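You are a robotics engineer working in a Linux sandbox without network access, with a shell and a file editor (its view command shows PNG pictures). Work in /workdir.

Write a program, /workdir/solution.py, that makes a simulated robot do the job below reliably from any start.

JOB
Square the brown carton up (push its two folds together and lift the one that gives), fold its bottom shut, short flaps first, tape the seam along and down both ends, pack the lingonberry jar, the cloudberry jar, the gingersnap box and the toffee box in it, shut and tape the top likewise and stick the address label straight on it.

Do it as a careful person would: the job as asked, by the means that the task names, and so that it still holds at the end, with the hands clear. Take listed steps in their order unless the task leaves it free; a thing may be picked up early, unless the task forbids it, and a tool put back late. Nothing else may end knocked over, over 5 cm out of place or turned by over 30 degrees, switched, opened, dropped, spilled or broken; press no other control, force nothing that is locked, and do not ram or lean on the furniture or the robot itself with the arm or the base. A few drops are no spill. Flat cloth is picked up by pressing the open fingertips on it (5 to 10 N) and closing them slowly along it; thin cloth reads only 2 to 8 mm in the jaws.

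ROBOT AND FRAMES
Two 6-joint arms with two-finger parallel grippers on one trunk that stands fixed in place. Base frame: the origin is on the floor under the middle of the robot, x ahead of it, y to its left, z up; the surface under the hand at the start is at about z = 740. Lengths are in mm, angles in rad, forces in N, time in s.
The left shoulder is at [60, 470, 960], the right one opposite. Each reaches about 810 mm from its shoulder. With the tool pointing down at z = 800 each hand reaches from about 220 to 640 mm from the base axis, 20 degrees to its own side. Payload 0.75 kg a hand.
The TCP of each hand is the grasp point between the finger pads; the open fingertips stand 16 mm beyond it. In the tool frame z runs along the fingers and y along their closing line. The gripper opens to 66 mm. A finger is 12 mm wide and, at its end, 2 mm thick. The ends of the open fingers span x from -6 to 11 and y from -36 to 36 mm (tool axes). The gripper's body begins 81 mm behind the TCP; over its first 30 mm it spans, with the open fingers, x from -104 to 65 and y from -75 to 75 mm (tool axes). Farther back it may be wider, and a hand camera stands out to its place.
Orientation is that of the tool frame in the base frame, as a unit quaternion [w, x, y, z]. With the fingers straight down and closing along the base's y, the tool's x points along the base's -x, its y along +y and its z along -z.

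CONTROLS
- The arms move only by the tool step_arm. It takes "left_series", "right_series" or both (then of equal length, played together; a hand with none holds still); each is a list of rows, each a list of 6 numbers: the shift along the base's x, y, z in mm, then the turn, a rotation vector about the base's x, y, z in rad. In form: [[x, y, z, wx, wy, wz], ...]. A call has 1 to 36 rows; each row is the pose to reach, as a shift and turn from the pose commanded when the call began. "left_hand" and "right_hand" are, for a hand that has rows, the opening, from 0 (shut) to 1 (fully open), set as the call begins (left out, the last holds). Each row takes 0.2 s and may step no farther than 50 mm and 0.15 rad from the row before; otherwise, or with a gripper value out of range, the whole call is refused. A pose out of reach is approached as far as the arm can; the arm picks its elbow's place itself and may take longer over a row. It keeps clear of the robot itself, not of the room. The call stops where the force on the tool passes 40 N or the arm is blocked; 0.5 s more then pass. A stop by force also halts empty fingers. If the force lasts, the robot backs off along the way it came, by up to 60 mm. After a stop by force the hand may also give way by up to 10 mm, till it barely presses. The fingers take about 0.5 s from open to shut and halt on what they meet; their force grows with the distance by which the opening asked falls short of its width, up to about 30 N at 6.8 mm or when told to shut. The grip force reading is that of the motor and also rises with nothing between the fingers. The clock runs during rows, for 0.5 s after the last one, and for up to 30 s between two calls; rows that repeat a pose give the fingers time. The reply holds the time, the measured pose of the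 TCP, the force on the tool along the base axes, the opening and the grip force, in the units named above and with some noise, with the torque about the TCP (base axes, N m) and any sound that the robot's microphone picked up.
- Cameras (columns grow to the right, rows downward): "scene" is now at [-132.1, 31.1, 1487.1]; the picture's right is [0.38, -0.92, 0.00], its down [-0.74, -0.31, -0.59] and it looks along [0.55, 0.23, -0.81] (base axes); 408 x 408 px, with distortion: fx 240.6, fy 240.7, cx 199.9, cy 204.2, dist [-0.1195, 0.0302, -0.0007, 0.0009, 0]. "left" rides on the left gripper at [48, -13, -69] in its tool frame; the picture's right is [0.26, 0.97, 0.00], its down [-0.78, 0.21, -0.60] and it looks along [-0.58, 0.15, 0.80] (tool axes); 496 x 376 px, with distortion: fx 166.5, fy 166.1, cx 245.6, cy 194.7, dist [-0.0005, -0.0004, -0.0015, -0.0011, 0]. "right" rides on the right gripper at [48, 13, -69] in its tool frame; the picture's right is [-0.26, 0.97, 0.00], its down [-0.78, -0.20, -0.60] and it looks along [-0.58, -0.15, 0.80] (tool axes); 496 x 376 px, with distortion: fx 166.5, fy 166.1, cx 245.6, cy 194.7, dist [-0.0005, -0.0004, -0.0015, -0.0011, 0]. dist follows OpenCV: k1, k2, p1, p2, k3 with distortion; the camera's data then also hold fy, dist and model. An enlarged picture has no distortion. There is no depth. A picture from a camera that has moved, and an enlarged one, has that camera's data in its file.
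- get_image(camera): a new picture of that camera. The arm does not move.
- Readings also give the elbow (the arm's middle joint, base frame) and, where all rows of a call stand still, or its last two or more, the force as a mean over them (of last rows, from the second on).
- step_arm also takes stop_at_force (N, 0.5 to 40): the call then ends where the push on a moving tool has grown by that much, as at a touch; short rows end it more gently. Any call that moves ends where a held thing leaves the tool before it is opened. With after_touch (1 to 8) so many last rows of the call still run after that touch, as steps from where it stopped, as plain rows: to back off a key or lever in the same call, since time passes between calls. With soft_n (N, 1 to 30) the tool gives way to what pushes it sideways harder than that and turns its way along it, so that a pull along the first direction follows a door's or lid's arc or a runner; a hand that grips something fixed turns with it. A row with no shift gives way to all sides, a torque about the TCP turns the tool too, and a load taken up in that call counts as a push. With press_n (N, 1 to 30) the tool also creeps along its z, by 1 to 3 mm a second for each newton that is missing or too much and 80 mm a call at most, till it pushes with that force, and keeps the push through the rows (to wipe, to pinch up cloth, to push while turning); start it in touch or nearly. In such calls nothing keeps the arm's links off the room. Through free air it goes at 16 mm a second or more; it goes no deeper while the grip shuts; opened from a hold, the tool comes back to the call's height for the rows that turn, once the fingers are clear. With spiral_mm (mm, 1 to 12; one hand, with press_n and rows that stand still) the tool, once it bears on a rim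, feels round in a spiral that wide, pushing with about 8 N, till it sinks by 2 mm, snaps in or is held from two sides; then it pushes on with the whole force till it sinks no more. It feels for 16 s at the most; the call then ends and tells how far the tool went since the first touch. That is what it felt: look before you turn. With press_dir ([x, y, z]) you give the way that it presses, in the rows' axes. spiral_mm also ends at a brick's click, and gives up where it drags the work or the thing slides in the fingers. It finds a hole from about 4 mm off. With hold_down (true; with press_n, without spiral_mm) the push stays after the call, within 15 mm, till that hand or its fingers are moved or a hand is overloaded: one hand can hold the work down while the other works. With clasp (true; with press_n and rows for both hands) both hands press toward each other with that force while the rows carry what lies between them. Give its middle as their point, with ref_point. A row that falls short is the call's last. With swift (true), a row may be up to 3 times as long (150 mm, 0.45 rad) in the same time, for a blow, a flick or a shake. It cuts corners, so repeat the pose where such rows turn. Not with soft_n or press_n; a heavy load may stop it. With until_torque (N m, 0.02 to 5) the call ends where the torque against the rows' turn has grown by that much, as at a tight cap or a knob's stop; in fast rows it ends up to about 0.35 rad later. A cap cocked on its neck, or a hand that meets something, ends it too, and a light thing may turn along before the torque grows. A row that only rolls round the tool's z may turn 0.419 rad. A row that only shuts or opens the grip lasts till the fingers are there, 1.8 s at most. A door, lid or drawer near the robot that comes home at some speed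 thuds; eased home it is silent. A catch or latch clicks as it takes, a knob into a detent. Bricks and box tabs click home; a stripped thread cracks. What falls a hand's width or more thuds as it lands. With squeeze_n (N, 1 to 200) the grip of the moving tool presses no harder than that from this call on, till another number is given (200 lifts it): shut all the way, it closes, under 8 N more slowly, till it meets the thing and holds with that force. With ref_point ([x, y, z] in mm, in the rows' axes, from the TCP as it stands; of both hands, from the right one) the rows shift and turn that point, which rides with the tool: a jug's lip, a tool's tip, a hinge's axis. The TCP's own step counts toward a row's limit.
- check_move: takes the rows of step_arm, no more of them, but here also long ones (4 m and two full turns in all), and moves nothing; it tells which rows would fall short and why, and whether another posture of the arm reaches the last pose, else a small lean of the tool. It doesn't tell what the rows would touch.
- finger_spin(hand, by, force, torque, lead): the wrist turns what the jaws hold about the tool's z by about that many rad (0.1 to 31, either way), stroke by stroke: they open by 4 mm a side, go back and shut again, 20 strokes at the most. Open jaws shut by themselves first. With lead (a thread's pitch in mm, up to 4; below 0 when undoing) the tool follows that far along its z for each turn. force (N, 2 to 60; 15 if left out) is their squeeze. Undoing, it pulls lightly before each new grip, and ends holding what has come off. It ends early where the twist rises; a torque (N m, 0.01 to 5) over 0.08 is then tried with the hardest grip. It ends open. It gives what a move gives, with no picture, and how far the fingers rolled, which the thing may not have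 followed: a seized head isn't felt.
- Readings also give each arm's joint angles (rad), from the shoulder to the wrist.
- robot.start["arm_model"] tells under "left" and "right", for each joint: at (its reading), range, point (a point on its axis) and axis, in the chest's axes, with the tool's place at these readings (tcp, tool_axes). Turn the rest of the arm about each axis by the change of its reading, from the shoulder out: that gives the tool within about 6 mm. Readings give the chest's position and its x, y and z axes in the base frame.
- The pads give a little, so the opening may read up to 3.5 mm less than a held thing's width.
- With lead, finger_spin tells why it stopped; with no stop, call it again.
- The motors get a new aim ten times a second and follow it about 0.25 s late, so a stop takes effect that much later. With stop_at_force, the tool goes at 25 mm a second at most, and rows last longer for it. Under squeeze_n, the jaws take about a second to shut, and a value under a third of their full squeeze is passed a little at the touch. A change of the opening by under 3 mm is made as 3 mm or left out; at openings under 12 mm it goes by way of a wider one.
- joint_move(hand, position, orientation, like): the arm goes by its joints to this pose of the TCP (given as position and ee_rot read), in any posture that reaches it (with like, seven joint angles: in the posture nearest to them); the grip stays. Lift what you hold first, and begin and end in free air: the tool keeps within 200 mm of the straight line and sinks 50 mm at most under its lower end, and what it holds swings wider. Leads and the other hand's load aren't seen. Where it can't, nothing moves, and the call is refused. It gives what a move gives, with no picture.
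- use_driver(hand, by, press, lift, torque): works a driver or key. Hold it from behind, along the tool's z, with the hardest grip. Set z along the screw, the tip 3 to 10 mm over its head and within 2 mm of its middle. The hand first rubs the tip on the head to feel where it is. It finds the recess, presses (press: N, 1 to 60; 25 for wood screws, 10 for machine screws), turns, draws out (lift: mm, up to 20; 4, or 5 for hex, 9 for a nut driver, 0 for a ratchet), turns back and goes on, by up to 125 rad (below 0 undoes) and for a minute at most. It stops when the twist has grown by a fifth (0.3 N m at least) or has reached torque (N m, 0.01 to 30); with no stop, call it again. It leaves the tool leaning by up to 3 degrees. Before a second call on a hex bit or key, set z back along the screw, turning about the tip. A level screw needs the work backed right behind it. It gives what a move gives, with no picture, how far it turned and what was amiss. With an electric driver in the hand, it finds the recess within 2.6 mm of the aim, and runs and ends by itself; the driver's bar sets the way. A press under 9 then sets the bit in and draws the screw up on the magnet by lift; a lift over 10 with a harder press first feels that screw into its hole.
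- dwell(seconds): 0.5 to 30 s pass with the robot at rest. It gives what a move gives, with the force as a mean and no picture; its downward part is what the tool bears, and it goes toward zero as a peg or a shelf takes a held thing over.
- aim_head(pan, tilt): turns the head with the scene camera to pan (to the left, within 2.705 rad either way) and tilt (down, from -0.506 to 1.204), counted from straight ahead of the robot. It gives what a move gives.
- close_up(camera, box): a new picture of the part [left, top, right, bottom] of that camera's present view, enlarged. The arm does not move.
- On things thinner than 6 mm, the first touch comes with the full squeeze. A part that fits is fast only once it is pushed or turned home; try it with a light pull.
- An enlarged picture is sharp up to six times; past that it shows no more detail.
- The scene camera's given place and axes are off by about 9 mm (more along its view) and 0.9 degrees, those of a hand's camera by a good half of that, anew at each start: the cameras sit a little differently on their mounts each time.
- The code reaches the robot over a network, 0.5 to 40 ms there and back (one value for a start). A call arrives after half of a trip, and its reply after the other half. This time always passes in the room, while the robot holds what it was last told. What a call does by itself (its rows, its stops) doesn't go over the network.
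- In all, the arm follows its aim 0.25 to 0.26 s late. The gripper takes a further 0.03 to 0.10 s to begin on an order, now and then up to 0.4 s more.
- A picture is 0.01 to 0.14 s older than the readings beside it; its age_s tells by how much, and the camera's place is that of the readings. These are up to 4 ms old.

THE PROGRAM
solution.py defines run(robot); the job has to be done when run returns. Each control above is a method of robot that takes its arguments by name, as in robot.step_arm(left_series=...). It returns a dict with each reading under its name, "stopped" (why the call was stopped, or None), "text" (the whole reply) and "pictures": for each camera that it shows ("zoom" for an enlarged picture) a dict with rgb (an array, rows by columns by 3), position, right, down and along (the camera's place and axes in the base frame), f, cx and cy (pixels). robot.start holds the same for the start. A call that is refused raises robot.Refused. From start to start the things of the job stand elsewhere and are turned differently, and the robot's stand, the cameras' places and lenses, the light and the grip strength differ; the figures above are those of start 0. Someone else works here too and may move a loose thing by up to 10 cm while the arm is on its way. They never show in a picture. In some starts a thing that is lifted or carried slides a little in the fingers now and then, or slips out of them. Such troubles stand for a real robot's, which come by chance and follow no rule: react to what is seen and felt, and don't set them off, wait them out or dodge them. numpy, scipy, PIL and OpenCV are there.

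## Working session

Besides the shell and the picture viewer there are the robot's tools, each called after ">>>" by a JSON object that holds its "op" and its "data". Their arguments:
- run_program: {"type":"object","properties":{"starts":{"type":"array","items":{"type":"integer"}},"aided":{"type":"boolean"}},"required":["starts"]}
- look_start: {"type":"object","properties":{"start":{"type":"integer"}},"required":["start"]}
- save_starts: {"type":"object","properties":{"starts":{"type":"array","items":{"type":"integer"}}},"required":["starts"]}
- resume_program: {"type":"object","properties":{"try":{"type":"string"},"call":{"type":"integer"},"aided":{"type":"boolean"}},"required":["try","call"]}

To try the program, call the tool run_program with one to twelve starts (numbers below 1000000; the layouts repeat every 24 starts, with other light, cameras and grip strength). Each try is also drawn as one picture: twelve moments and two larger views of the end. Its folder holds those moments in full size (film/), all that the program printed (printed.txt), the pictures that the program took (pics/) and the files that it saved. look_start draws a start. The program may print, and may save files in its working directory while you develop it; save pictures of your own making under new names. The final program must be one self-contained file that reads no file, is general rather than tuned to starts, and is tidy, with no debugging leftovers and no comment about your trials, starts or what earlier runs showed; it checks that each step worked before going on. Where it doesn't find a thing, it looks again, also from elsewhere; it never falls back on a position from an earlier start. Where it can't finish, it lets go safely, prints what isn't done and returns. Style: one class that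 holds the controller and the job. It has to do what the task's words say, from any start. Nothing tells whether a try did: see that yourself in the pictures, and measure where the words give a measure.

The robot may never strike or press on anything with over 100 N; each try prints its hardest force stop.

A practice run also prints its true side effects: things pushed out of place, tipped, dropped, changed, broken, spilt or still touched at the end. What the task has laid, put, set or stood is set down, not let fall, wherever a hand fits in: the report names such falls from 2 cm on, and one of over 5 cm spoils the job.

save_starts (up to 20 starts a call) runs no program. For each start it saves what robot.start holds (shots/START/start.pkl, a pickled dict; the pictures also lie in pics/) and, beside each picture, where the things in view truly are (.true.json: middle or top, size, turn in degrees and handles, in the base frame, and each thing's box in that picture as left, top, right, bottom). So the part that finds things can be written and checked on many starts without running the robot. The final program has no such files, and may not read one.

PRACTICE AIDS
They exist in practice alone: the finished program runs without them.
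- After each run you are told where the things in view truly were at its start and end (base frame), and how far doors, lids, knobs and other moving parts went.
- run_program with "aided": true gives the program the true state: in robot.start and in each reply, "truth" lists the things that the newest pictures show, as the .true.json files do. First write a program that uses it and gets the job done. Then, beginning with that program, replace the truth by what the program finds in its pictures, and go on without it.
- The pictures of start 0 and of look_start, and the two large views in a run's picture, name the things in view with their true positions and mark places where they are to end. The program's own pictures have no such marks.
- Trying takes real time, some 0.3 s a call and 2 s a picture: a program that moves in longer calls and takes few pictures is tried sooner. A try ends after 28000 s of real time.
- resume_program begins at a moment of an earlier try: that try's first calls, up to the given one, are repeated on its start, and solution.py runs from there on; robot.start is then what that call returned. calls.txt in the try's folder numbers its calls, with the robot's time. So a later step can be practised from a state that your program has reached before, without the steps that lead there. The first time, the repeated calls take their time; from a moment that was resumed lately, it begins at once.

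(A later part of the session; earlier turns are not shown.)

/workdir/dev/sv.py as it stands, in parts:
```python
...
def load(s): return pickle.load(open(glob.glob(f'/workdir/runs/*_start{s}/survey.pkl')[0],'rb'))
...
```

```bash
cd /workdir; cat dev/dev.py dev/mk.py dev/mock.py dev/wt.py dev/sv.py; cat dev/p3.py
```

```text
import pickle, time, json, os
np.set_printoptions(precision=1, suppress=True, linewidth=170)
class Dev:
    n=0
    def call(self,name,**k):
        self.n+=1
        r=super().call(name,**k)
        if not hasattr(self,'truth'): self.truth={}
        self.take_truth(r)
        if name=='step_arm': self.heard=' '.join(l for l in r['text'].split('\n') if l.startswith('heard'))
        if r.get('stopped'): print('STOP',self.n,r['stopped'])
        for l in r['text'].split('\n'):
            if not l.startswith(('time_s','left_','right_','chest','head pan','left joints','right joints','picture','truth','taken','stops so far','stopped in')) and 'times; it has' not in l and l.strip() and name!='check_move': print('  >>',self.n,l[:200])
        return r
    def take_truth(self,r):
        if r.get('truth'):
            self.fresh=set()
            for t in r['truth']:
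                k=t['name'].replace('brown carton ','').replace('brown ',''); self.truth[k]=t; self.fresh.add(k)
    def show(self,*hs,tag=''):
        for h in hs:
            p,R=self.pose(h)
            print(self.n,tag,h[0],'p',p,'lag',self.lag(h),'rot',np.degrees(turn_of(self.aimed(h)[1]@R.T)),'F',np.round(self.reading[h+'_ft_force']),'w',self.width(h),self.reading[h+'_gripper_force'])
    def cs(self,tag=''):
        ab=lambda k:''.join(w[:2] if i==0 else w[0].upper() for i,w in enumerate(k.split()))
        c=self.truth.get('carton') if 'carton' in self.fresh else None
        print(self.n,tag,'%.0fs'%self.reading['time_s'],c and (c['centre'],c['yaw'],c['tilt']),' '.join('%s=%d'%(ab(k),t['now']) for k,t in sorted(self.truth.items()) if 'now' in t and k in self.fresh))
    def dump(self,name):
        pickle.dump({k:v for k,v in self.__dict__.items() if k not in('robot','reading')},open(name+'.pkl','wb')); print('saved',name,'at call',self.n)
    def snap(self,P,span=450,name=None):
        """scene close-up around a point"""
        if getattr(self,'head',None)!=tuple(self.reading['head pan, tilt']) or not hasattr(self,'ov'):
            self.ov=self.picture('scene'); self.head=tuple(self.reading['head pan, tilt'])
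        v=self.corrected('scene',self.ov); u=project(v,P)[0]; r=span/2*v['f']/np.linalg.norm(P-v['position'])
        u=np.clip(u,r+1,407-r)
        z=self.corrected('scene',self.enlarged('scene',(u[0]-r,u[1]-r,u[0]+r,u[1]+r)))
        if name: cv2.imwrite('s%03d_%s.png'%(self.n,name),z['rgb'][...,::-1])
        return z

tcp=lambda tip,R:(tip-16*R[:,2],R)
def gun(roller,travel,theta,dip=0,pinch=vec(-38,-18,-7)):
    t=rz(travel)[:,0]; c,s=math.cos(math.radians(theta)),math.sin(math.radians(theta))
    x=-c*UP-s*t; y=-c*t+s*UP; G=np.column_stack([x,y,np.cross(x,y)])
    return roller+G@(pinch-vec(141.5,-50.5,0)), G@ry(-dip)@DOWN
def gun_truth(b):
    g=b.truth['blue tape gun']
    if not g['handles']: return vec(0,0,0),np.eye(3)
    C=vec(*g['centre']); d=unit(vec(*g['handles'][0])-C); y=b.pose('right')[1][:,1]
    z=unit(np.cross(-d,y)); G=np.column_stack([-d,np.cross(z,-d),z])@rz(-math.degrees(math.atan2(18,94)))
    return C+G@vec(141.5,-50.5,0),G
def gun_show(b,tag=''):
    r,G=gun_truth(b); p,R=b.pose('right')
    print('    roller',r,'in hand',R.T@(r-p),'twist',np.degrees(turn_of(R.T@G@DOWN)),'qlag',(b.aim['right']-b.joints('right'))*1000,[ (k,v) for k,v in b.truth.items() if 'tape' in k and 'gun' not in k])
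def at(point,R,local): return point-R@np.asarray(local,float),R
def cframe(b):
    c=b.truth['carton']; O=vec(*c['centre'][:2],TABLE); Rc=rz(c['yaw']); return (lambda x,y,z:O+Rc@vec(x,y,z)),c['yaw']
def cpose(b):
    """carton axes (x along the long walls, y toward the top flaps, z from front wall to back wall) and the front wall's centre"""
    T=b.truth; c=vec(*T['carton']['centre']); g=lambda k:vec(*T[k]['centre'])
    return c
def flaps(b,tag=''):
    b.picture('scene'); b.cs(tag)
def sframe(b):
    """standing carton: W(x along, y across, z) about its middle"""
    c=b.truth['carton']; yaw=c['yaw']; t=b.truth['right wall']['now'] if 'right wall' in b.fresh else b.truth['left wall']['now']
    up=1 if c['centre'][2]>830 else -1
    O=vec(*c['centre'][:2],TABLE)+rz(yaw)@vec(70*math.cos(math.radians(t)),up*71.75,0)
    return (lambda x,y,z:O+rz(yaw)@vec(x,y,z)),yaw
def gun_grasp(b):
    b.picture('scene')
    if type(b.robot).__name__=='Mock': return getattr(b,'grasp',None) or (vec(-159,-31,111),ry(38.3)@DOWN)
    r,G=gun_truth(b); p,R=b.pose('right'); b.grasp=(R.T@(r-p),R.T@G); return b.grasp
def gun2(grasp,roller,travel,theta):
    t=rz(travel)[:,0]; c,s=math.cos(math.radians(theta)),math.sin(math.radians(theta))
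    x=-c*UP-s*t; y=-c*t+s*UP; R=np.column_stack([x,y,np.cross(x,y)])@grasp[1].T
    return roller-R@grasp[0],R
def gun_rel(b,W,yaw,tag=''):
    r,G=gun_truth(b); p,R=b.pose('right'); Y=rz(yaw); T=b.truth; g=Y.T@G
    print(b.n,tag,'roller',Y.T@(r-W(0,0,0)),'phi %.0f side %.0f skew %.0f'%(math.degrees(math.atan2(g[0,0],-g[2,0])),math.degrees(math.asin(g[2,2])),math.degrees(math.asin(g[0,2]))),'inhand',R.T@(r-p),'lag',b.lag('right'),'F',np.round(Y.T@b.reading['right_ft_force']),'w',b.width('right'),'| cart',T['carton']['centre'],T['carton']['yaw'],T['carton']['tilt'],[T[k+' bottom flap']['now'] for k in('front','back')],[(k,v) for k,v in T.items() if 'tape' in k and 'gun' not in k])
#!/usr/bin/env python3
"""mk.py exp.py [state.pkl]: builds ../solution.py for an experiment"""
import sys,glob,base64,zlib,re,py_compile
src=''.join(open(f).read() for f in sorted(glob.glob('/workdir/dev/c[0-9]*.py')))
classes=[c for c in re.findall(r'^class (\w+):',src,re.M)]
src+='\n'+open('/workdir/dev/dev.py').read()
src+='\nclass B(Dev,%s):\n    def __init__(self,robot):\n        self.truth={}; self.fresh=set(); self.init_motion(robot)\n        if STATE:\n            st=pickle.load(open(STATE,"rb")); self.__dict__.update(st)\n            if "aim" not in st: [(self.restart(h),self.resync(h)) for h in HANDS]\n        self.take_truth(robot.start)\n'%','.join(classes[::-1])
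src+='import base64,zlib\nSTATE=%r\n'%(__import__('os').path.abspath(sys.argv[2]) if len(sys.argv)>2 else None)
src+=open(sys.argv[1]).read()
open('/workdir/solution.py','w').write(src); py_compile.compile('/workdir/solution.py',doraise=True)
#!/usr/bin/env python3
"""kinematic dry run of ../solution.py: mock.py START [state.pkl]"""
import sys,pickle,json,runpy,os,io,contextlib,traceback
import numpy as np
from c0_geom import *
class Refused(Exception): pass
class Mock:
    Refused=Refused
    def __init__(s,i,st):
        s.start=pickle.load(open(f'/workdir/shots/{i}/start.pkl','rb')); th={}
        for c in('scene','left','right'):
            for t in json.load(open(f'/workdir/shots/{i}/pics/000_{c}.true.json'))['things']: th[t['name']]=t
        if i==8: th['blue tape gun']={'name':'blue tape gun','centre':[427,-540,769],'yaw':-9,'tilt':0,'foot_top_z':[0,0],'handles':[]}
        if st and st.get('truth'): th.update({t['name']:t for t in st['truth'].values()})
        s.start['truth']=list(th.values()); s.r=dict(s.start); s.pics=s.start['pictures']; s.t=0
        s.q={h:np.delete(np.array(s.r[h+'_joint angles']),2) for h in HANDS}
        if st and 'sent' in st:
            s.q=dict(st['sent']); s.start=s.rep()
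    def rep(s):
        r=dict(s.r); r['time_s']=s.t; r['text']=''
        for h in HANDS: r[h+'_joint angles']=list(np.insert(s.q[h],2,0)); r[h+'_position']=list(forward(h,s.q[h])[0])
        return r
    def step_arm(s,**k):
        n=0
        for h in HANDS:
            if h+'_hand' in k: s.r[h+'_gripper_width']=66*k[h+'_hand']
            if h+'_series' not in k: continue
            p,R=forward(h,s.q[h]); n=len(k[h+'_series']); last=np.zeros(3),np.eye(3)
            for row in k[h+'_series']:
                T=turn(row[3:]); assert np.linalg.norm(row[:3]-last[0])<=50 and np.linalg.norm(turn_of(T@last[1].T))<=.15,'row too long'
                last=np.array(row[:3]),T
                q=min([inverse(h,p+row[:3],T@R,bd)[0] for bd in(1,-1)],key=lambda q:np.abs(q-s.q[h]).sum())
                if (q<JOINT_RANGE[:,0]).any() or (q>JOINT_RANGE[:,1]).any() or np.linalg.norm(forward(h,q)[0]-p-row[:3])>1: q=None
                if q is None: print('MOCK unreachable',h,p+row[:3],file=sys.stderr)
                else: s.q[h]=q
        s.t+=.2*n+.5
        return s.rep()
    def get_image(s,camera): return {**s.rep(),'pictures':s.pics}
    def close_up(s,camera,box): return {'text':'','stopped':None,'pictures':{'zoom':s.pics[camera]}}
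    def aim_head(s,pan,tilt): return s.rep()
    def dwell(s,seconds): s.t+=seconds; return s.rep()
os.makedirs('/tmp/mock',exist_ok=True); 
g=runpy.run_path('/workdir/solution.py'); os.chdir('/tmp/mock')
m=Mock(int(sys.argv[1]),pickle.load(open(g['STATE'],'rb')) if g.get('STATE') else None)
o=io.StringIO()
try:
    with contextlib.redirect_stdout(o): g['run'](m)
    print('mock ok, %.0f s'%m.t)
except Exception: print(o.getvalue()[-600:]); traceback.print_exc(limit=-5)
"""truth worlds for offline planning"""
import runpy,sys,json,pickle,glob,subprocess
import numpy as np
src=''.join(open(f).read() for f in sorted(glob.glob('/workdir/dev/c[0-9]*.py')))
import re
exec(compile(src,'src','exec'))
np.set_printoptions(precision=1, suppress=True, linewidth=170)
Off=type('Off',tuple(globals()[c] for c in re.findall(r'^class (\w+):',src,re.M)[::-1]),{})
LEAF={0:(175,116,318,117),1:(241,96,385,83),2:(185,92,325,71),3:(218,71,362,50),4:(215,94,357,80),5:(216,85,357,86),6:(218,64,358,80),7:(234,104,378,84),8:(233,55,372,90),9:(215,87,357,89),10:(210,107,348,81),11:(184,105,322,122)}
def truth(i):
    th={}
    for c in('scene','left','right'):
        for t in json.load(open(f'/workdir/shots/{i}/pics/000_{c}.true.json'))['things']: th[t['name'].replace('brown carton ','').replace('brown ','')]=t
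    f=glob.glob(f'/workdir/runs/*_start{96+i}/survey.pkl')
    if f: th.update(pickle.load(open(f[0],'rb'))['truth'])
    return th
def world(i):
    T=truth(i); b=Off(); b.world={}; b.opening=dict.fromkeys(HANDS,66.); b.held={h:[] for h in HANDS}; b.T=T
    fr=lambda t:(vec(*t['centre']),rz(t['yaw']))
    for k in ITEMS+('preserve board',): s=vec(*T[k]['size'])/2; b.world[k]=placed(fr(T[k]),[block(-s,s)])
    l=T['address label']; b.world['feeder']=placed(fr(l),[block((-60,-35,-75),(60,85,0)),block((-38,-57,-2),(38,0,0))])
    c=T.get('carton') or {'centre':[T['inside top']['centre'][0]+45,T['inside top']['centre'][1],742],'yaw':T['inside top']['yaw']}; b.c0=c
    g=T.get('blue tape gun') or {'centre':[c['centre'][0]+25,c['centre'][1]-365,769],'yaw':5}; b.gun=fr(g); b.world['gun']=placed(b.gun,GUN)
    if i in LEAF:
        u=LEAF[i]; p,q=vec(900-3*u[1],700-3*u[0],TABLE),vec(900-3*u[3],700-3*u[2],TABLE)
    else: p,q=vec(c['centre'][0]+235,c['centre'][1]+170,TABLE),vec(c['centre'][0]+235,c['centre'][1]-250,TABLE)
    b.world['leaflet']=placed(((p+q)/2,rz(bearing(q-p))@rx(-15)),[block((-215,0,0),(215,20,280))])
    return b
def diag(b,paths,touch=None,openings={},held={},without=()):
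    out=[]; tr={}
    for h,poses in subdivide(paths,30,.17).items():
        o=[inverse(h,*poses,bd) for bd in(1,-1)]; k=int(o[1][1].min()-4>o[0][1].min()); q,room=o[k]; tr[h]=q; j=room.argmin()
        s='%s%s room %.0f@%d/%d q%s'%(h[0],'+-'[k],room.min(),j,len(room),np.degrees(q[j]).round().astype(int))
        for n,bx in [('body',b.BODY),('table',[])]+[(n,v) for n,v in b.world.items() if n not in without]:
            c=b.clearance(h,q,bx,[] if touch is not None else None,openings.get(h),held.get(h))
            t=b.clearance(h,q,[],[] if touch is not None else None,openings.get(h),held.get(h))
            if c.min()<20 and (n=='table' or c.min()<t.min()): s+=' %s %.0f@%d'%(n[:6],c.min(),c.argmin())
        if touch: c=b.clearance(h,q,[],touch,openings.get(h),held.get(h)); s+=' touch %.0f@%d'%(c.min(),c.argmin())
        out.append(s)
    if len(tr)==2:
        c=[b.clearance('left',[tr['left'][k]],[],b.arm_boxes('right',tr['right'][k],openings.get('right'),held.get('right')),openings.get('left'),[])[0] for k in range(len(tr['left']))]
        out.append('arms %.0f@%d'%(min(c),np.argmin(c)))
    return ' | '.join(out)
import pickle,glob,sys
from c0_geom import *
def load(s): return pickle.load(open(glob.glob(f'/workdir/runs/*_start{s}/survey.pkl')[0],'rb'))
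if __name__=='__main__':
    ims=[]
    for s in range(96,108):
        d=load(s); m=np.zeros((260,520,3),np.uint8)
        for v in [d['ov']]+d['tiles']:
            p=resample(v,vec(900,700,TABLE),vec(0,-3,0),vec(-3,0,0),(520,260)); k=cv2.erode(p.max(2),np.ones((3,3)))>0; m[k]=p[k]
        ims.append(m); T=d['truth']
        print(s,d['tiles'][0]['rgb'].shape,[(k,T[k].get('centre'),T[k].get('yaw'),T[k].get('size')) for k in T if 'leaf' in k or 'tub' in k])
    cv2.imwrite('/workdir/pics/m.png',np.vstack([np.hstack(ims[r*3:r*3+3]) for r in range(4)])[...,::-1])
from wt import *
for i in (8,0,10):
  b=world(i); o,Rg=b.gun; print(i,o,bearing(Rg[:,0]),'radial %.0f'%bearing(o-shoulder_of('right')))
  for de in(0,-20):
    pin=(vec(-38,-18,-4),ry(-de)@tool(180)); g=relative(pin,(np.zeros(3),np.eye(3)))
    for sg in(1,-1):
      s=''
      for rho in(0,20,40,55,80):
        fr=(vec(o[0],o[1],TABLE+62*sin(rho)+28*cos(rho)),Rg@rx(-sg*rho)); q,room=inverse('right',*carrier(fr,g),1); s+=' %s%d'%(np.degrees(q[3:]).round().astype(int),room)
      print('  de',de,'lean','left' if sg>0 else 'right',s)
b=world(8); gun=lambda g:{'held': {'right': placed(g, GUN)}, 'openings': {'left': 66, 'right': 22}}
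for de in(0,-20,-30):
  pin=(vec(-38,-18,-4),ry(-de)@tool(180)); g=relative(pin,(np.zeros(3),np.eye(3)))
  for top,x,y,yaw in((108,410,-150,-85),(108,400,-170,-75)):
    c=standing_carton(x,y,yaw,top,(90,)*4)
    for phi in(84,72,62):
        p=on_floor(c,[b.at_seam(g,*k) for k in((-121,top,phi),(-103,top-48,phi))]); print(de,top,x,y,yaw,phi,diag(b,p,carton_boxes(c),without=('gun',)+ITEMS,**gun(g)))
    p=on_floor(c,[b.at_seam(g,*k) for k in((140,top-32,-66),(103,top-32,-66),(103,top,-66),(90,top,-10),(-90,top,10),(-121,top,72))]); print('      first',diag(b,p,carton_boxes(c),without=('gun',)+ITEMS,**gun(g)))
```

```bash
cd /workdir; for e in 11 13 19 23; do echo "== e$e"; cat dev/e$e.py; done
```

```text
== e11
def run(robot):
    b=B(robot); b.picture('scene'); W,yaw=cframe(b)
    cs=lambda t:(math.cos(math.radians(t)),math.sin(math.radians(t)))
    L=lambda x,z,dl:at(W(x-17*cs(dl)[1],0,z),tool(yaw,dl),(11,0,16))
    Rr=lambda x,z:at(W(x,0,z),tool(yaw+180,55),(-6,0,16))
    C=lambda t,i:Rr(100+140*cs(t)[0]-i,4+140*cs(t)[1])
    def ang(tag):
        b.picture('scene'); print(b.n,tag,'t',b.truth['left wall']['now'],b.truth['carton']['tilt'],'lag',b.lag('left'),b.lag('right'))
    b.swing_to({'left':L(-112,100,62),'right':Rr(252,100)},{'left':66,'right':66})
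    b.follow({'left':[L(-110,12,62)],'right':[Rr(250,20)]})
    b.follow({'left':[L(-110,0,62),L(-97,0,62)],'right':[Rr(248,9),Rr(243,9)]},stride=6); b.show(*HANDS)
    b.follow({'right':[C(2,5),C(10,6)]},stride=3)
    for i in (18,22,26,30,34):
        ok=b.follow({'right':[C(10,i)]},stride=3,rest=2); ang(i)
        if b.truth['left wall']['now']>5 or not ok: break
    T=np.linspace(15,80,16)
    b.follow({'right':[C(t,np.interp(t,[10,35,60],[i,7,2])) for t in T],'left':[L(-97-np.interp(t,[45,88],[0,5]),1,np.interp(t,[30,80],[62,35])) for t in T]},stride=12); ang('80')
    b.dump('t80')
    def back(t): 
        b.follow({'right':[C(u,2) for u in np.arange(t,20,-8)]+[C(20,-10)]},stride=15); ang('rel')
    def up(t):
        u0=b.truth['left wall']['now']
        b.follow({'right':[C(u0,-15)]+[C(u,3) for u in np.linspace(u0,t,10)]},stride=12); ang('up')
    def rel(): b.follow({'right':[(b.aimed('right')[0]+rz(yaw)@vec(150,0,0),b.aimed('right')[1])]},stride=15); ang('rel')
    rel(); up(80); rel(); up(80); b.call('dwell',seconds=20); ang('held'); rel()
    up(92); b.snap(W(0,0,50),520,'t92'); rel()
    up(105); b.snap(W(0,0,50),520,'t105'); rel(); b.snap(W(0,0,50),520,'rel')
    b.dump('rel')
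== e13
def run(robot):
    b=B(robot); O=vec(395,-168,TABLE); yaw=-88; W=lambda x,y,z:O+rz(yaw)@vec(x,y,z)
    cs=lambda t:vec(math.cos(math.radians(t)),0,math.sin(math.radians(t)))
    def P(t,al,s2,dl,dr,i=3):
        Bp=vec(100,0,4); u=cs(t-al); n=cs(t-al+90)
        l=Bp+200*cs(180-al)+11*u+(3.5-i)*n; r=Bp+s2*u-(3.5-i-3.5)*n
        return at(W(*l),tool(yaw,dl),(-6,0,16)),at(W(*r),tool(yaw+180,dr),(-6,0,16))
    def go(L,**k):
        return b.follow({'left':[x[0] for x in L],'right':[x[1] for x in L]},**k)
    def ang(tag):
        b.picture('scene'); print(b.n,tag,'t',b.truth['left wall']['now'],b.truth['carton']['tilt'],'lag',b.lag('left'),b.lag('right'))
    def Q(t): return P(t,np.interp(t,[110,150],[0,32]),np.interp(t,[115,135],[140,130]),np.interp(t,[112,150],[35,15]),55)
    for t in (90,100,110,120,130,140,148):
        ok=go([Q(t-5),Q(t)],stride=6); ang(t)
        if t in(120,148): b.snap(W(0,0,90),560,'t%d'%t)
        if not ok: break
    for u in np.arange(t-15,80,-15):
        go([Q(u)],stride=8); ang(u)
    b.follow({'left':[(b.aimed('left')[0]+vec(0,25,30),b.aimed('left')[1])],'right':[(b.aimed('right')[0]+vec(0,-40,20),b.aimed('right')[1])]}); ang('rel')
    b.snap(W(0,0,50),520,'rel'); b.call('dwell',seconds=30); ang('later'); b.dump('sq')
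== e19
def run(robot):
    b=B(robot); b.picture('scene'); W,yaw=cframe(b); Y=rz(yaw); t=b.truth['left wall']['now']
    R0=Y@ry(90-t)@tool(90,48); G=vec(101.7+56/math.tan(math.radians(t)),-100,60); piv=vec(0,121,0)
    def P(r,lift=12): return W(*(piv+rx(-r)@(G-piv)+vec(-60*r/90,-245*r/90,lift))),rz(r/18)@Y@rx(-r)@Y.T@R0
    p0=P(0,0)[0]; seq=[P(0,0)]+[P(r) for r in np.linspace(7.5,90,12)]+[P(90,0)]
    b.follow({h:[(b.aimed(h)[0]+vec(0,s*40,130),b.aimed(h)[1])] for h,s in zip(HANDS,(1,-1))})
    b.park('left')
    pre=[(p0-70*R0[:,2]+vec(0,0,90),R0),(p0-60*R0[:,2],R0),(p0-45*R0[:,2],R0)]
    b.swing_to({'right':pre+seq},{'right':30}); b.follow({'right':pre}); b.settle('right'); b.follow({'right':[P(0,0)]},stride=8)
    b.grip({'right':0}); b.follow({'right':seq[:-1]},stride=15); b.picture('scene'); b.cs(); b.follow({'right':seq[-1:]},stride=4); b.picture('scene'); b.cs()
    b.grip({'right':30}); p,R=b.aimed('right'); b.follow({'right':[(p+vec(0,0,25),R),(p+vec(0,0,65),ry(-25)@R)]}); b.park('right'); b.snap(W(0,0,120),560,'z'); b.cs()
    b.dump('st')
    if type(robot).__name__=='Mock': b.truth['carton'].update(centre=[262,-110,861],yaw=-83)
    W,yaw=sframe(b); print(W(0,0,0),yaw)
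    def F(th,r,dip=65):
        c,s=math.cos(math.radians(th)),math.sin(math.radians(th)); x,z=r*s-3.5*c,r*c+3.5*s
        loc=(-6,0,16) if th<180-dip-25 else (11,0,16)
        n=vec(-c,0,s); R=tool(0,dip); loc=min(((-6,0,16),(11,0,16)),key=lambda l:n@R@vec(*l))
        return {h:at(W(sg*(100-x),0,168+z),tool(yaw+(0 if sg<0 else 180),dip),loc) for h,sg in (('left',-1),('right',1))}
    def Q(L): return {h:[x[h] for x in L] for h in HANDS}
    def up(d,z): return {h:(p+vec(0,0,z),R) for h,(p,R) in d.items()}
    b.swing_to(Q([up(F(-25,50,55),60)]),{'left':50,'right':50}); b.follow(Q([F(-25,50,55)]))
    def ang(tag): b.picture('scene'); b.cs(tag); print('    ',b.lag('left'),b.lag('right'))
    b.follow(Q([F(a,50,55) for a in (-10,0,15,30,45)]),stride=8); ang(45)
    b.follow(Q([F(a,50,55) for a in (30,15,0,-10)]),stride=12); ang('rel')
    b.follow(Q([F(a,50,55) for a in (0,15,30,45,60)]+[F(75,45,60),F(90,40,65)]),stride=8); ang(90); b.snap(W(0,0,170),450,'f90')
    b.follow(Q([F(75,45,60)]+[F(a,50,55) for a in (60,45,30,15)]),stride=12); ang('rel')
    b.follow(Q([F(a,50,55) for a in (30,45,60)]+[F(75,45,60),F(90,35,65),F(105,28,68),F(120,22,70)]),stride=8); ang(120)
    b.follow(Q([F(140,20,70)]),stride=4); ang(140); b.snap(W(0,0,170),450,'f135')
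    b.follow(Q([F(90,25,70),F(45,50,60),up(F(30,50,55),50)]),stride=12); ang('rel'); b.snap(W(0,0,170),450,'rel')
    b.dump('sf')
== e23
def run(robot):
    b=B(robot); b.picture('scene'); W,yaw=sframe(b); print(W(0,0,0),yaw)
    def F(th,r,dip=50):
        c,s=math.cos(math.radians(th)),math.sin(math.radians(th)); y,z=r*s-3.5*c,r*c+3.5*s
        R=tool(25,dip); n=vec(0,-c,s); loc=min([(x,w,16) for x in(-6,11) for w in(-3,3)],key=lambda l:n@R@vec(*l))
        return {h:at(W(sg*8,sg*(70-y),171.5+z),tool(yaw+25+(0 if sg<0 else 180),dip),loc) for h,sg in (('left',-1),('right',1))}
    def Q(L): return {h:[x[h] for x in L] for h in HANDS}
    def up(d,z): return {h:(p+vec(0,0,z),R) for h,(p,R) in d.items()}
    def ang(tag):
        b.picture('scene'); T=b.truth; print(b.n,tag,[T[k+' bottom flap']['now'] for k in('left','right','front','back')],T['right wall']['now'],T['carton']['centre'],T['carton']['yaw'],T['carton']['tilt'],b.lag('left'),b.lag('right'))
    b.follow({h:[(b.aimed(h)[0]+vec(0,s*30,30),b.aimed(h)[1])] for h,s in zip(HANDS,(1,-1))})
    b.swing_to(Q([up(F(-25,55),60)]),{'left':0,'right':0}); b.follow(Q([F(-25,55)]))
    b.follow(Q([F(a,55) for a in(-5,10,25,45)]),stride=8); ang(45)
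    b.follow(Q([F(60,50),F(75,45),F(90,42)]),stride=8); ang(90); b.follow(Q([F(95,42)]),stride=3); ang(95); b.snap(W(0,0,170),450,'l90')
    b.call('dwell',seconds=5)
    b.follow(Q([F(70,45),F(45,50),up(F(30,55),50)]),stride=12); ang('rel')
    b.follow({h:[(b.aimed(h)[0]+vec(0,s*100,30),b.aimed(h)[1])] for h,s in zip(HANDS,(1,-1))})
    W,yaw=sframe(b)
    # left straddles
    Lp=lambda x,z,dip=45:at(W(x,0,175+z),tool(yaw,dip),(11,0,16))
    b.follow({'left':[Lp(-20,70)]},grips={'left':66})
    g=b.truth['blue tape gun']; print(g); G=vec(*g['centre']); Rg=rz(g['yaw']); R=tool(g['yaw'])
    H=G+Rg@vec(-38,-18,-3)
    b.swing_to({'right':(H+150*UP,R)},{'right':45}); b.move('right',H+40*UP); b.settle('right'); b.move('right',H); b.show('right')
    b.grip({'right':0},5); b.show('right')
    b.shift('right',vec(0,0,30),stride=10,rest=2); b.show('right')
    b.shift('right',vec(0,0,220),stride=15,rest=2); b.show('right'); b.resync('right')
    tr=yaw+180
    b.swing_to({'right':[gun(W(220,0,200),tr,0),gun(W(120,0,120),tr,0),gun(W(-100,0,190),tr,0)]},pace=.6); b.show('right'); b.snap(W(160,0,250),600,'gun'); gun_show(b)
    b.follow({'left':[Lp(-20,20),Lp(-20,0)]},stride=6); ang('hold'); b.follow({'left':[Lp(-20,-3)]},stride=6); ang('hold'); b.show('left'); b.snap(W(0,0,170),450,'hold')
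    b.dump('hold')
```

```bash
cd /workdir; for e in 22 26 27 28 29 30 32; do echo "== e$e"; cat dev/e$e.py; done; python3 dev/lay.py | head -30
```

```text
== e22
def run(robot):
    b=B(robot); b.picture('scene'); W,yaw=sframe(b)
    def F(th,r,dip=58):
        c,s=math.cos(math.radians(th)),math.sin(math.radians(th)); x,z=r*s-3.5*c,r*c+3.5*s; o={}
        for h,sg in (('left',-1),('right',1)):
            R=tool(0,dip,90*sg); up=np.sign(R[2,1]); n=vec(-c,0,s); loc=min(((2.5,33*up,16),(2.5,35*up,16)),key=lambda l:n@R@vec(*l))
            o[h]=at(W(sg*(100-x),0,168+z),rz(yaw+(0 if sg<0 else 180))@R,loc)
        return o
    def Q(L): return {h:[x[h] for x in L] for h in HANDS}
    def up(d,z): return {h:(p+vec(0,0,z),R) for h,(p,R) in d.items()}
    def ang(tag):
        b.picture('scene'); T=b.truth; print(b.n,tag,[T[k+' bottom flap']['now'] for k in('left','right','front','back')],T['right wall']['now'],T['carton']['centre'],T['carton']['yaw'],b.lag('left'),b.lag('right'))
    def rel(): b.follow(Q([F(110,45,62),F(80,45,60),F(40,50)]),stride=12); ang('rel')
    seq=[F(a,52) for a in (-10,0,15,30,45,60,75,90)]+[F(105,50,60),F(120,50,63),F(135,50,66)]
    print(seq[0]['left'][1][:,0],seq[0]['right'][1][:,0])
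    b.swing_to(Q([up(F(-25,52),60)]+seq),{'left':66,'right':66}); b.follow(Q([F(-25,52)]))
    b.follow(Q(seq[:8]),stride=10); ang(90); b.follow(Q(seq[8:]),stride=8); ang(135); b.snap(W(0,0,170),450,'d135')
    for a in (145,155,165):
        ok=b.follow(Q([F(a,50,70)]),stride=4); ang(a)
        if not ok or abs(b.lag('right')[1])>12: break
    b.snap(W(0,0,170),450,'deep'); b.call('dwell',seconds=6); rel()
    b.follow(Q([up(F(20,50),50)])); b.snap(W(0,0,170),450,'end'); b.dump('sf')
== e26
def run(robot):
    b=B(robot); g=gun_grasp(b); W,yaw=sframe(b); tr=yaw+180
    Lp=lambda x,z,dip=45:at(W(x,0,175+z),tool(yaw,dip),(11,0,16))
    def rep(tag,x=30,span=300):
        b.snap(W(x,0,180),span,tag); gun_rel(b,W,yaw,tag)
    G=lambda x,z,ph:gun2(g,W(x,0,z),tr,ph)
    b.follow({'left':[Lp(-75,-14)]},stride=8)
    p,R=b.aimed('right'); b.follow({'right':[(p,R@ry(36))]},swing=.05); rep('twist')
    b.shift('right',20*UP,stride=8); g=gun_grasp(b)
    if type(robot).__name__=='Mock': g=b.grasp=(vec(-195,-31,-4),DOWN)
    print(g[0],np.degrees(b.aim['right']))
    b.follow({'right':[G(85,200,10)]},stride=12); b.settle('right'); g=gun_grasp(b)
    for z in range(184,170,-1):
        b.follow({'right':[G(85,z,10)]},stride=4,rest=4); print(z,b.lag('right'),b.reading['right_ft_force'])
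        if 'rip' in b.reading['text'].replace('grip',''): break
    rep('anchor'); b.dump('anchor')
    b.follow({'right':[G(55,z,10)]},stride=5); rep('same')
    b.follow({'right':[G(53,184,10),G(20,184,10)]},stride=5); rep('light')
    b.follow({'left':[Lp(-75,30),Lp(-160,80)]},stride=15); b.park('left'); rep('free')
    b.follow({'right':[G(18,192,10),G(-15,192,10)]},stride=5); rep('hover',-20)
    b.follow({'right':[G(-17,180,10),G(-60,180,20)]},stride=5); rep('again',-20)
    b.follow({'right':[G(-95,181,35)]},stride=5); rep('edge',-60); b.dump('edge')
    C=lambda a,i:G(-100-(15.5-i)*math.sin(math.radians(a)),171.5+(15.5-i)*math.cos(math.radians(a)),35+a*25/90)
    b.follow({'right':[C(a,6) for a in (15,30,45,60,75,90)]},stride=5); rep('corner',-90)
    b.follow({'right':[G(-109,130,60)]},stride=5); rep('down',-90); b.dump('down')
    for ph in(45,30,15):
        b.follow({'right':[G(-118-(60-ph)*.5,125,ph)]},stride=8); rep('cut%d'%ph,-90)
    b.follow({'right':[G(-190,125,15),G(-190,260,15),G(200,260,0)]},stride=20); rep('end',-60)
    b.swing_to({'left':(vec(380,140,930),tool(-100,15,180))}); b.picture('left')
== e27
def run(robot):
    b=B(robot); g=gun_grasp(b); W,yaw=sframe(b); tr=yaw+180
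    Lp=lambda x,z,dip=45:at(W(x,0,175+z),tool(yaw,dip),(11,0,16))
    def rep(tag,x=30,span=300):
        b.snap(W(x,0,180),span,tag); gun_rel(b,W,yaw,tag)
    G=lambda x,z,ph:gun2(g,W(x,0,z),tr,ph)
    b.follow({'left':[Lp(-75,-18)]},stride=8)
    b.follow({'right':[G(30,200,10),G(85,200,10)]},stride=12)
    b.follow({'right':[G(85,171,10)]},stride=4,rest=2); rep('anchor')
    b.follow({'right':[G(15,171,10)]},stride=6); rep('laid')
    b.follow({'left':[Lp(-75,30),Lp(-160,80)]},stride=15); b.park('left'); rep('free')
    b.follow({'right':[G(15,195,10)]},stride=6); rep('lifted'); 
    b.follow({'right':[G(-25,195,10),G(-25,168,10)]},stride=6); rep('bridged',-20); b.dump('bridged')
    b.follow({'right':[G(-95,166,5)]},stride=6); rep('edge',-60); b.dump('edge')
    b.follow({'right':[G(-115,180,0),G(-150,185,0)]},stride=5); rep('past',-90); b.dump('past')
    for ph in(-15,-30,-40,-50,-60):
        b.follow({'right':[G(-150,185+max(0,-ph-30)*1.5,ph)]},stride=8); rep('cut%d'%ph,-90)
        if 'snap' in b.heard: break
    b.follow({'right':[G(-150,260,-30),G(100,280,0)]},stride=20); rep('end',-60); b.dump('end')
    b.swing_to({'left':(vec(330,130,960),tool(-100,35,0))}); b.picture('left')
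== e28
def run(robot):
    b=B(robot); g=gun_grasp(b); W,yaw=sframe(b); Y=rz(yaw)
    Gd=rz(-11); R=Gd@g[1].T; P=lambda z:(vec(425,-547,769+z)+Gd@vec(141.5,-50.5,0)-R@g[0],R)
    b.park('left'); q=b.best_start('right',[P(30),P(0)]); print(np.degrees(q),np.degrees(b.aim['right'])); b.swing({'right':q+vec(0,-.7,0,0,.5,0)},pace=.6); b.swing({'right':q},pace=.4); b.follow({'right':[P(2)]},stride=4); b.grip({'right':45})
    b.swing({'right':b.aim['right']+vec(0,-.5,0,0,0,0)},pace=.5); b.resync('right'); b.picture('scene'); print(b.truth['blue tape gun'])
    c0=vec(0,-35,125)
    def H(r,i,lift=0,dy=0):
        o={}
        # height that keeps the lowest edge at `lift`
        low=min((rx(-r)@(vec(0,y,z)-c0))[2] for y in(-73.5,73.5) for z in(0,175))
        c=vec(0,c0[1]+dy,-low+lift)
        for h,s in(('left',-1),('right',1)):
            R=Y@rx(-(r-45))@tool(0 if s<0 else 180,52)
            o[h]=at(W(*(c+vec(s*(103.5-i),0,0))),R,(-6,0,16))
        return o
    Q=lambda L:{h:[x[h] for x in L] for h in HANDS}
    def rep(tag,snap=True):
        if snap: b.snap(W(0,0,120),520,tag)
        else: b.picture('scene')
        T=b.truth; print(b.n,tag,T['carton']['centre'],T['carton']['yaw'],T['carton']['tilt'],b.lag('left'),b.lag('right'))
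    seq=[H(r,8,10,60*r/90) for r in np.linspace(0,90,13)]
    b.swing_to(Q([H(0,-40,60),H(0,-10)]+seq),{'left':45,'right':45}); b.follow(Q([H(0,-30),H(0,-10)])); b.settle(*HANDS); b.dump('pre')
    b.follow(Q([H(0,8)]),stride=4,rest=2); rep('clasp')
    b.follow(Q(seq[:1]),stride=4); rep('lift',0)
    b.follow(Q(seq[:5]),stride=10); rep('r30')
    b.follow(Q(seq[5:9]),stride=10); rep('r60')
    b.follow(Q(seq[9:]),stride=10); rep('r90')
    b.follow(Q([H(90,8,0,60)]),stride=4); rep('down',0)
    b.follow(Q([H(90,-20,0,60),H(90,-40,80,60)]),stride=8); rep('off'); b.dump('lying')
== e29
def run(robot):
    b=B(robot); b.picture('scene'); W,yaw=sframe(b); Y=rz(yaw)
    def H(i,lift=0,dip=40,y=0):
        return {h:at(W(s*(103.5-i),y,152+lift),Y@tool(0 if s<0 else 180,dip),(-6,0,16)) for h,s in(('left',-1),('right',1))}
    Q=lambda L:{h:[x[h] for x in L] for h in HANDS}
    def rep(tag):
        b.picture('scene'); T=b.truth; print(b.n,tag,T['carton']['centre'],T['carton']['yaw'],T['carton']['tilt'],'lag',Y.T@b.lag('left'),Y.T@b.lag('right'),'F',Y.T@b.reading['left_ft_force'],Y.T@b.reading['right_ft_force'])
    for dip in(20,8,0):
        b.swing_to(Q([H(-30,0,dip),H(10,20,dip)]),pace=.6); b.follow(Q([H(-10,0,dip)]),stride=8); b.settle(*HANDS)
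        b.follow(Q([H(8,0,dip)]),stride=3,rest=2); rep('dip%d'%dip)
        b.follow(Q([H(8,15,dip)]),stride=5,rest=2); rep('   lift'); b.call('dwell',seconds=2); rep('   later')
        b.follow(Q([H(8,0,dip)]),stride=5); b.follow(Q([H(-30,0,dip)]),stride=8); b.picture('scene'); W,yaw=sframe(b); Y=rz(yaw)
== e30
def run(robot):
    b=B(robot); b.picture('scene'); W,yaw=sframe(b); Y=rz(yaw)
    c0=vec(0,-50,146)
    def H(r,i,lift=0,dy=0,dip=2):
        low=min((rx(-r)@(vec(0,y,z)-c0))[2] for y in(-73.5,73.5) for z in(0,175))
        c=vec(0,c0[1]+dy,-low+lift)
        return {h:at(W(*(c+vec(s*(103.5-i),0,0))),Y@tool(0 if s<0 else 180,dip,s*(r-60)),(0,0,16)) for h,s in(('left',-1),('right',1))}
    Q=lambda L:{h:[x[h] for x in L] for h in HANDS}
    def rep(tag,snap=False):
        if snap: b.snap(W(0,60,120),620,tag)
        else: b.picture('scene')
        T=b.truth; print(b.n,tag,T['carton']['centre'],T['carton']['yaw'],T['carton']['tilt'],'lag',Y.T@b.lag('left'),Y.T@b.lag('right'),'F',(Y.T@b.reading['left_ft_force'])[0],(Y.T@b.reading['right_ft_force'])[0])
    assert np.allclose(Y@rx(-30)@Y.T@H(0,0,dip=0)['left'][1],H(30,0,dip=0)['left'][1]) and np.allclose(Y@rx(-30)@Y.T@H(0,0,dip=0)['right'][1],H(30,0,dip=0)['right'][1])
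    seq=lambda i:[H(r,i,10,190*r/90) for r in np.linspace(0,90,13)]
    b.swing_to(Q([H(0,-35,30),H(0,-10)]+seq(5)),{'left':26,'right':26},pace=.6); b.follow(Q([H(0,-30),H(0,-8)]),stride=10); b.settle(*HANDS)
    for i in (2,4,6,8):
        b.follow(Q([H(0,i)]),stride=2,rest=2); rep('clasp%d'%i)
        if (Y.T@(b.lag('left')-b.lag('right')))[0]>9: break
    S=seq(i)
    b.follow(Q(S[:1]),stride=4); rep('lift')
    b.follow(Q(S[:7]),stride=10); rep('r45',1)
    b.follow(Q(S[7:]),stride=10); rep('r90',1)
    b.follow(Q([H(90,i,0,190)]),stride=4); rep('down')
    b.follow(Q([H(90,-20,0,190),H(90,-40,80,190)]),stride=8); rep('off',1); b.cs(); b.dump('lying')
== e32
def run(robot):
    b=B(robot); b.call('aim_head',pan=0.0,tilt=0.85); b.park(*HANDS)
    ov=b.picture('scene'); tiles=[]
    for x,y in ((400,330),(400,60),(400,-210),(400,-480)):
        u,v=project(ov,vec(x,y,TABLE))[0]; u=np.clip(u,51,356)
        tiles.append(b.enlarged('scene',(u-50,v-50,u+50,v+50)))
    pickle.dump(dict(ov=ov,tiles=tiles,truth=b.truth),open('survey.pkl','wb'))
0  cart(310,-20,-90) gun(330,-360,5) boar(273,386,-98) feed(460,280,-90)
1  cart(383,-115,-77) feed(532,216,-88) boar(336,253,110)
2  cart(416,-94,-120) boar(339,227,-94) feed(533,149,-106)
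3  cart(407,-109,-109) boar(345,166,-89) feed(544,108,-86)
4  cart(468,2,-96) feed(532,255,-78) boar(343,313,-86)
5  cart(440,-160,-99) boar(390,273,-86) feed(560,130,-90)
6  cart(388,-152,-80) boar(340,136,-87)
7  cart(352,-208,-103) boar(314,81,-94)
8  cart(442,-133,-89) boar(366,206,87) feed(544,79,-84)
9  cart(360,-170,-90) boar(333,135,88)
10  cart(390,-224,-64) boar(306,93,-93) feed(484,93,-87)
11  cart(335,-137,-113) feed(452,139,-93) boar(271,134,-89)
12  cart(307,-50,-79) boar(280,388,83)
13  cart(348,-205,-83) boar(342,57,94) feed(530,107,-87)
14  cart(413,-78,-80) boar(364,239,-87) feed(553,262,-111)
15  cart(337,-141,-82) boar(353,151,-84)
16  cart(347,-225,-119) boar(286,55,-89) feed(499,21,-78)
17  cart(320,-175,-73) boar(286,139,-87) feed(470,100,-115)
18  cart(403,-3,-100) boar(330,292,-89)
19  cart(380,26,-79) boar(278,304,-88)
20  cart(438,-160,-75) boar(389,137,-93) feed(563,180,-87)
21  boar(435,114,-97) feed(618,40,-81)
22  cart(380,-128,-105) boar(309,171,-76) feed(543,111,-119)
23  cart(467,-70,-73) boar(337,289,-89) feed(522,193,-103)
```

View /workdir/start0/pics/000_scene.png

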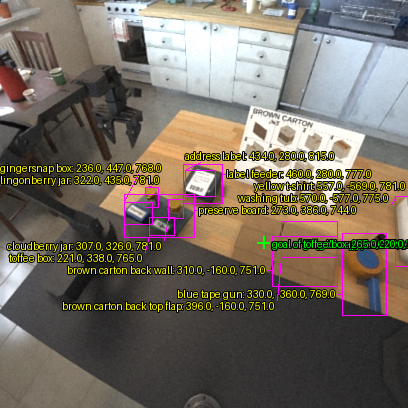

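```bash
cd /workdir/dev; python3 sv.py >/dev/null; python3 - <<'E'
from sv import *
T=load(104)['truth']
for k,t in T.items(): print(k,{a:b for a,b in t.items() if a not in('name','box','pixel_box')})
E
ls ../runs | tail -30; cat ../runs/040_start8/printed.txt | tail -40
```

```text
lingonberry jar {'centre': [321.0, 153.0, 781.0], 'size': [52.0, 52.0, 66.0], 'yaw': 87.0, 'tilt': 0, 'foot_top_z': [748.0, 814.0]}
inside {'top': [398.0, -134.0, 813.0], 'size': [188.0, 128.0], 'yaw': -89.0}
cloudberry jar {'centre': [327.0, 263.0, 781.0], 'size': [52.0, 52.0, 66.0], 'yaw': 87.0, 'tilt': 0, 'foot_top_z': [748.0, 814.0]}
gingersnap box {'centre': [408.0, 148.0, 768.0], 'size': [85.0, 50.0, 40.0], 'yaw': 87.0, 'tilt': 0, 'foot_top_z': [748.0, 788.0]}
toffee box {'centre': [414.0, 258.0, 765.0], 'size': [70.0, 45.0, 35.0], 'yaw': 87.0, 'tilt': 0, 'foot_top_z': [748.0, 783.0]}
address label {'centre': [518.0, 76.0, 815.0], 'size': [76.0, 114.0, 0.0], 'yaw': -84.0, 'tilt': 0, 'foot_top_z': [814.0, 816.0]}
left bottom flap {'centre': [360.0, -105.0, 748.0], 'handles': [[333.0, -127.0, 749.0]], 'moves': 'turns', 'axis': [0.02, -1.0, 0.03], 'pivot': [395.0, -104.0, 748.0], 'now': 0.0, 'shut_open': [90.0, 0.0]}
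front bottom flap {'centre': [356.0, -135.0, 742.0], 'handles': [[328.0, -103.0, 742.0]], 'moves': 'turns', 'axis': [-0.02, 1.0, 0.0], 'pivot': [392.0, -134.0, 742.0], 'now': 0.0, 'shut_open': [90.0, 0.0]}
left wall {'centre': [442.0, -103.0, 748.0], 'moves': 'turns', 'axis': [-1.0, -0.02, 0.0], 'pivot': [443.0, -173.0, 749.0], 'now': 2.0, 'shut_open': [90.0, 0.0]}
preserve board {'centre': [366.0, 206.0, 744.0], 'size': [220.0, 170.0, 8.0], 'yaw': 87.0, 'tilt': 0, 'foot_top_z': [740.0, 748.0]}
back bottom flap {'centre': [359.0, -275.0, 751.0], 'handles': [[332.0, -308.0, 751.0]], 'moves': 'turns', 'axis': [0.02, -1.0, 0.0], 'pivot': [394.0, -274.0, 751.0], 'now': 0.0, 'shut_open': [90.0, 0.0]}
left top flap {'centre': [524.0, -102.0, 748.0], 'handles': [[552.0, -101.0, 748.0]], 'moves': 'turns', 'axis': [-0.02, 1.0, -0.03], 'pivot': [489.0, -102.0, 748.0], 'now': 0.0, 'shut_open': [90.0, 0.0]}
back wall {'centre': [445.0, -273.0, 751.0], 'moves': 'turns', 'axis': [-1.0, -0.02, 0.0], 'pivot': [447.0, -373.0, 749.0], 'now': 178.0, 'shut_open': [90.0, 0.0]}
front top flap {'centre': [529.0, -132.0, 742.0], 'handles': [[556.0, -131.0, 742.0]], 'moves': 'turns', 'axis': [0.02, -1.0, 0.0], 'pivot': [493.0, -132.0, 742.0], 'now': 0.0, 'shut_open': [90.0, 0.0]}
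label feeder {'centre': [544.0, 79.0, 777.0], 'size': [120.0, 118.0, 75.0], 'yaw': -84.0, 'tilt': 0, 'foot_top_z': [740.0, 815.0]}
blue tape gun {'centre': [427.0, -540.0, 769.0], 'size': [307.0, 125.0, 58.0], 'yaw': -9.0, 'tilt': 0, 'foot_top_z': [740.0, 798.0], 'handles': [[332.0, -543.0, 769.0]]}
carton {'centre': [442.0, -133.0, 742.0], 'size': [200.0, 101.0, 4.0], 'yaw': -89.0, 'tilt': 0, 'foot_top_z': [740.0, 743.0]}
right bottom flap {'centre': [363.0, -305.0, 744.0], 'handles': [[335.0, -283.0, 743.0]], 'moves': 'turns', 'axis': [-0.02, 1.0, -0.03], 'pivot': [399.0, -304.0, 744.0], 'now': -0.0, 'shut_open': [90.0, 0.0]}
029_start8
030_start8
031_start8
032_start8
033_start8
034_start8
035_start8
036_start8
037_start8
038_start8
039_start8
040_start8
041_start8
042_start8
043_start8
044_start8
045_start8
046_start8
047_start100
047_start101
047_start102
047_start103
047_start104
047_start105
047_start106
047_start107
047_start96
047_start97
047_start98
047_start99
  >> 142 heard: rip
143 anchor roller [ 83.5  -0.9 184.9] phi 10 side 2 skew -0 inhand [-166.4  -33.1  108.7] lag [ -5.3  -1.7 -13.4] F [-9.  3. 18.] w 21.6 | cart [247.0, -133.0, 861.0] -82.0 90 [90.5, 90.7] []
  >> 144 heard: rip, rip, rip
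145 laid roller [ 16.1  -5.7 185.1] phi 10 side 3 skew -1 inhand [-167.3  -32.2  108.1] lag [ -4.    1.3 -13.6] F [12. -4.  0.] w 21.6 | cart [246.0, -133.0, 861.0] -82.0 90 [90.5, 90.7] []
148 free roller [ 15.1  -5.4 185.1] phi 10 side 3 skew -1 inhand [-167.2  -31.4  108.6] lag [ -3.6   0.1 -13.7] F [ 7. -3.  1.] w 21.6 | cart [246.0, -133.0, 861.0] -82.0 90 [90.5, 90.7] []
150 lifted roller [ 14.  -13.2 202.3] phi 10 side 4 skew -1 inhand [-166.8  -30.9  108.1] lag [-0.4  0.  -5.8] F [  8.  -2. -12.] w 21.6 | cart [246.0, -133.0, 861.0] -82.0 90 [90.5, 90.7] []
  >> 151 heard: rip
152 bridged roller [-26.6 -10.2 185.3] phi 10 side 5 skew -1 inhand [-171.2  -31.3  101.2] lag [ -4.4  -2.8 -15.8] F [-12.   4.  19.] w 21.6 | cart [246.0, -133.0, 861.0] -82.0 90 [90.5, 90.7] []
saved bridged at call 152
  >> 153 heard: rip, rip
154 edge roller [-96.  -11.1 185.6] phi 4 side 5 skew -1 inhand [-170.1  -31.5  102.1] lag [ -4.    1.  -17.5] F [14. -4.  1.] w 21.6 | cart [246.0, -129.0, 864.0] -82.0 90 [90.5, 90.8] []
saved edge at call 154
156 past roller [-149.8  -21.3  188.2] phi 0 side 7 skew -0 inhand [-168.9  -31.4  101.3] lag [-0.3 -1.6  1. ] F [ 19.  -7. -13.] w 21.6 | cart [246.0, -133.0, 861.0] -82.0 90 [90.5, 90.7] []
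saved past at call 156
158 cut-15 roller [-149.7  -19.   183.1] phi -14 side 6 skew 1 inhand [-167.4  -33.8  102.1] lag [-0.4 -3.4  5.3] F [-17.   7.   0.] w 21.6 | cart [246.0, -133.0, 861.0] -82.0 90 [90.5, 90.7] []
160 cut-30 roller [-146.4  -17.6  182.6] phi -29 side 6 skew 2 inhand [-167.5  -32.3  101.2] lag [-1.2 -3.3  3.6] F [-14.   7.  -1.] w 21.6 | cart [246.0, -133.0, 861.0] -82.0 90 [90.5, 90.7] []
162 cut-40 roller [-145.4  -13.9  196.8] phi -38 side 5 skew 3 inhand [-166.5  -32.3  102.1] lag [-2.9 -2.4  3.4] F [-12.   8.  -2.] w 21.6 | cart [246.0, -133.0, 861.0] -82.0 90 [90.5, 90.7] []
164 cut-50 roller [-145.1  -12.8  212.2] phi -48 side 3 skew 3 inhand [-165.5  -33.6  103. ] lag [-2.9 -1.9  2.2] F [-12.   9.  -2.] w 21.6 | cart [246.0, -133.0, 861.0] -82.0 90 [90.5, 90.7] []
166 cut-60 roller [-147.9  -14.7  224.1] phi -58 side 3 skew 4 inhand [-165.2  -33.9  104.8] lag [-0.9 -3.5  4.1] F [-10.   8.  -3.] w 21.6 | cart [246.0, -133.0, 861.0] -82.0 90 [90.5, 90.7] []
  >> 167 heard: snap
168 end roller [ 96.3 -21.4 281.2] phi 0 side 7 skew -0 inhand [-170.   -32.2  101.7] lag [-2.1 -5.1  2.1] F [-3.  3. -8.] w 21.6 | cart [246.0, -133.0, 861.0] -82.0 90 [90.5, 90.7] []
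saved end at call 168
```

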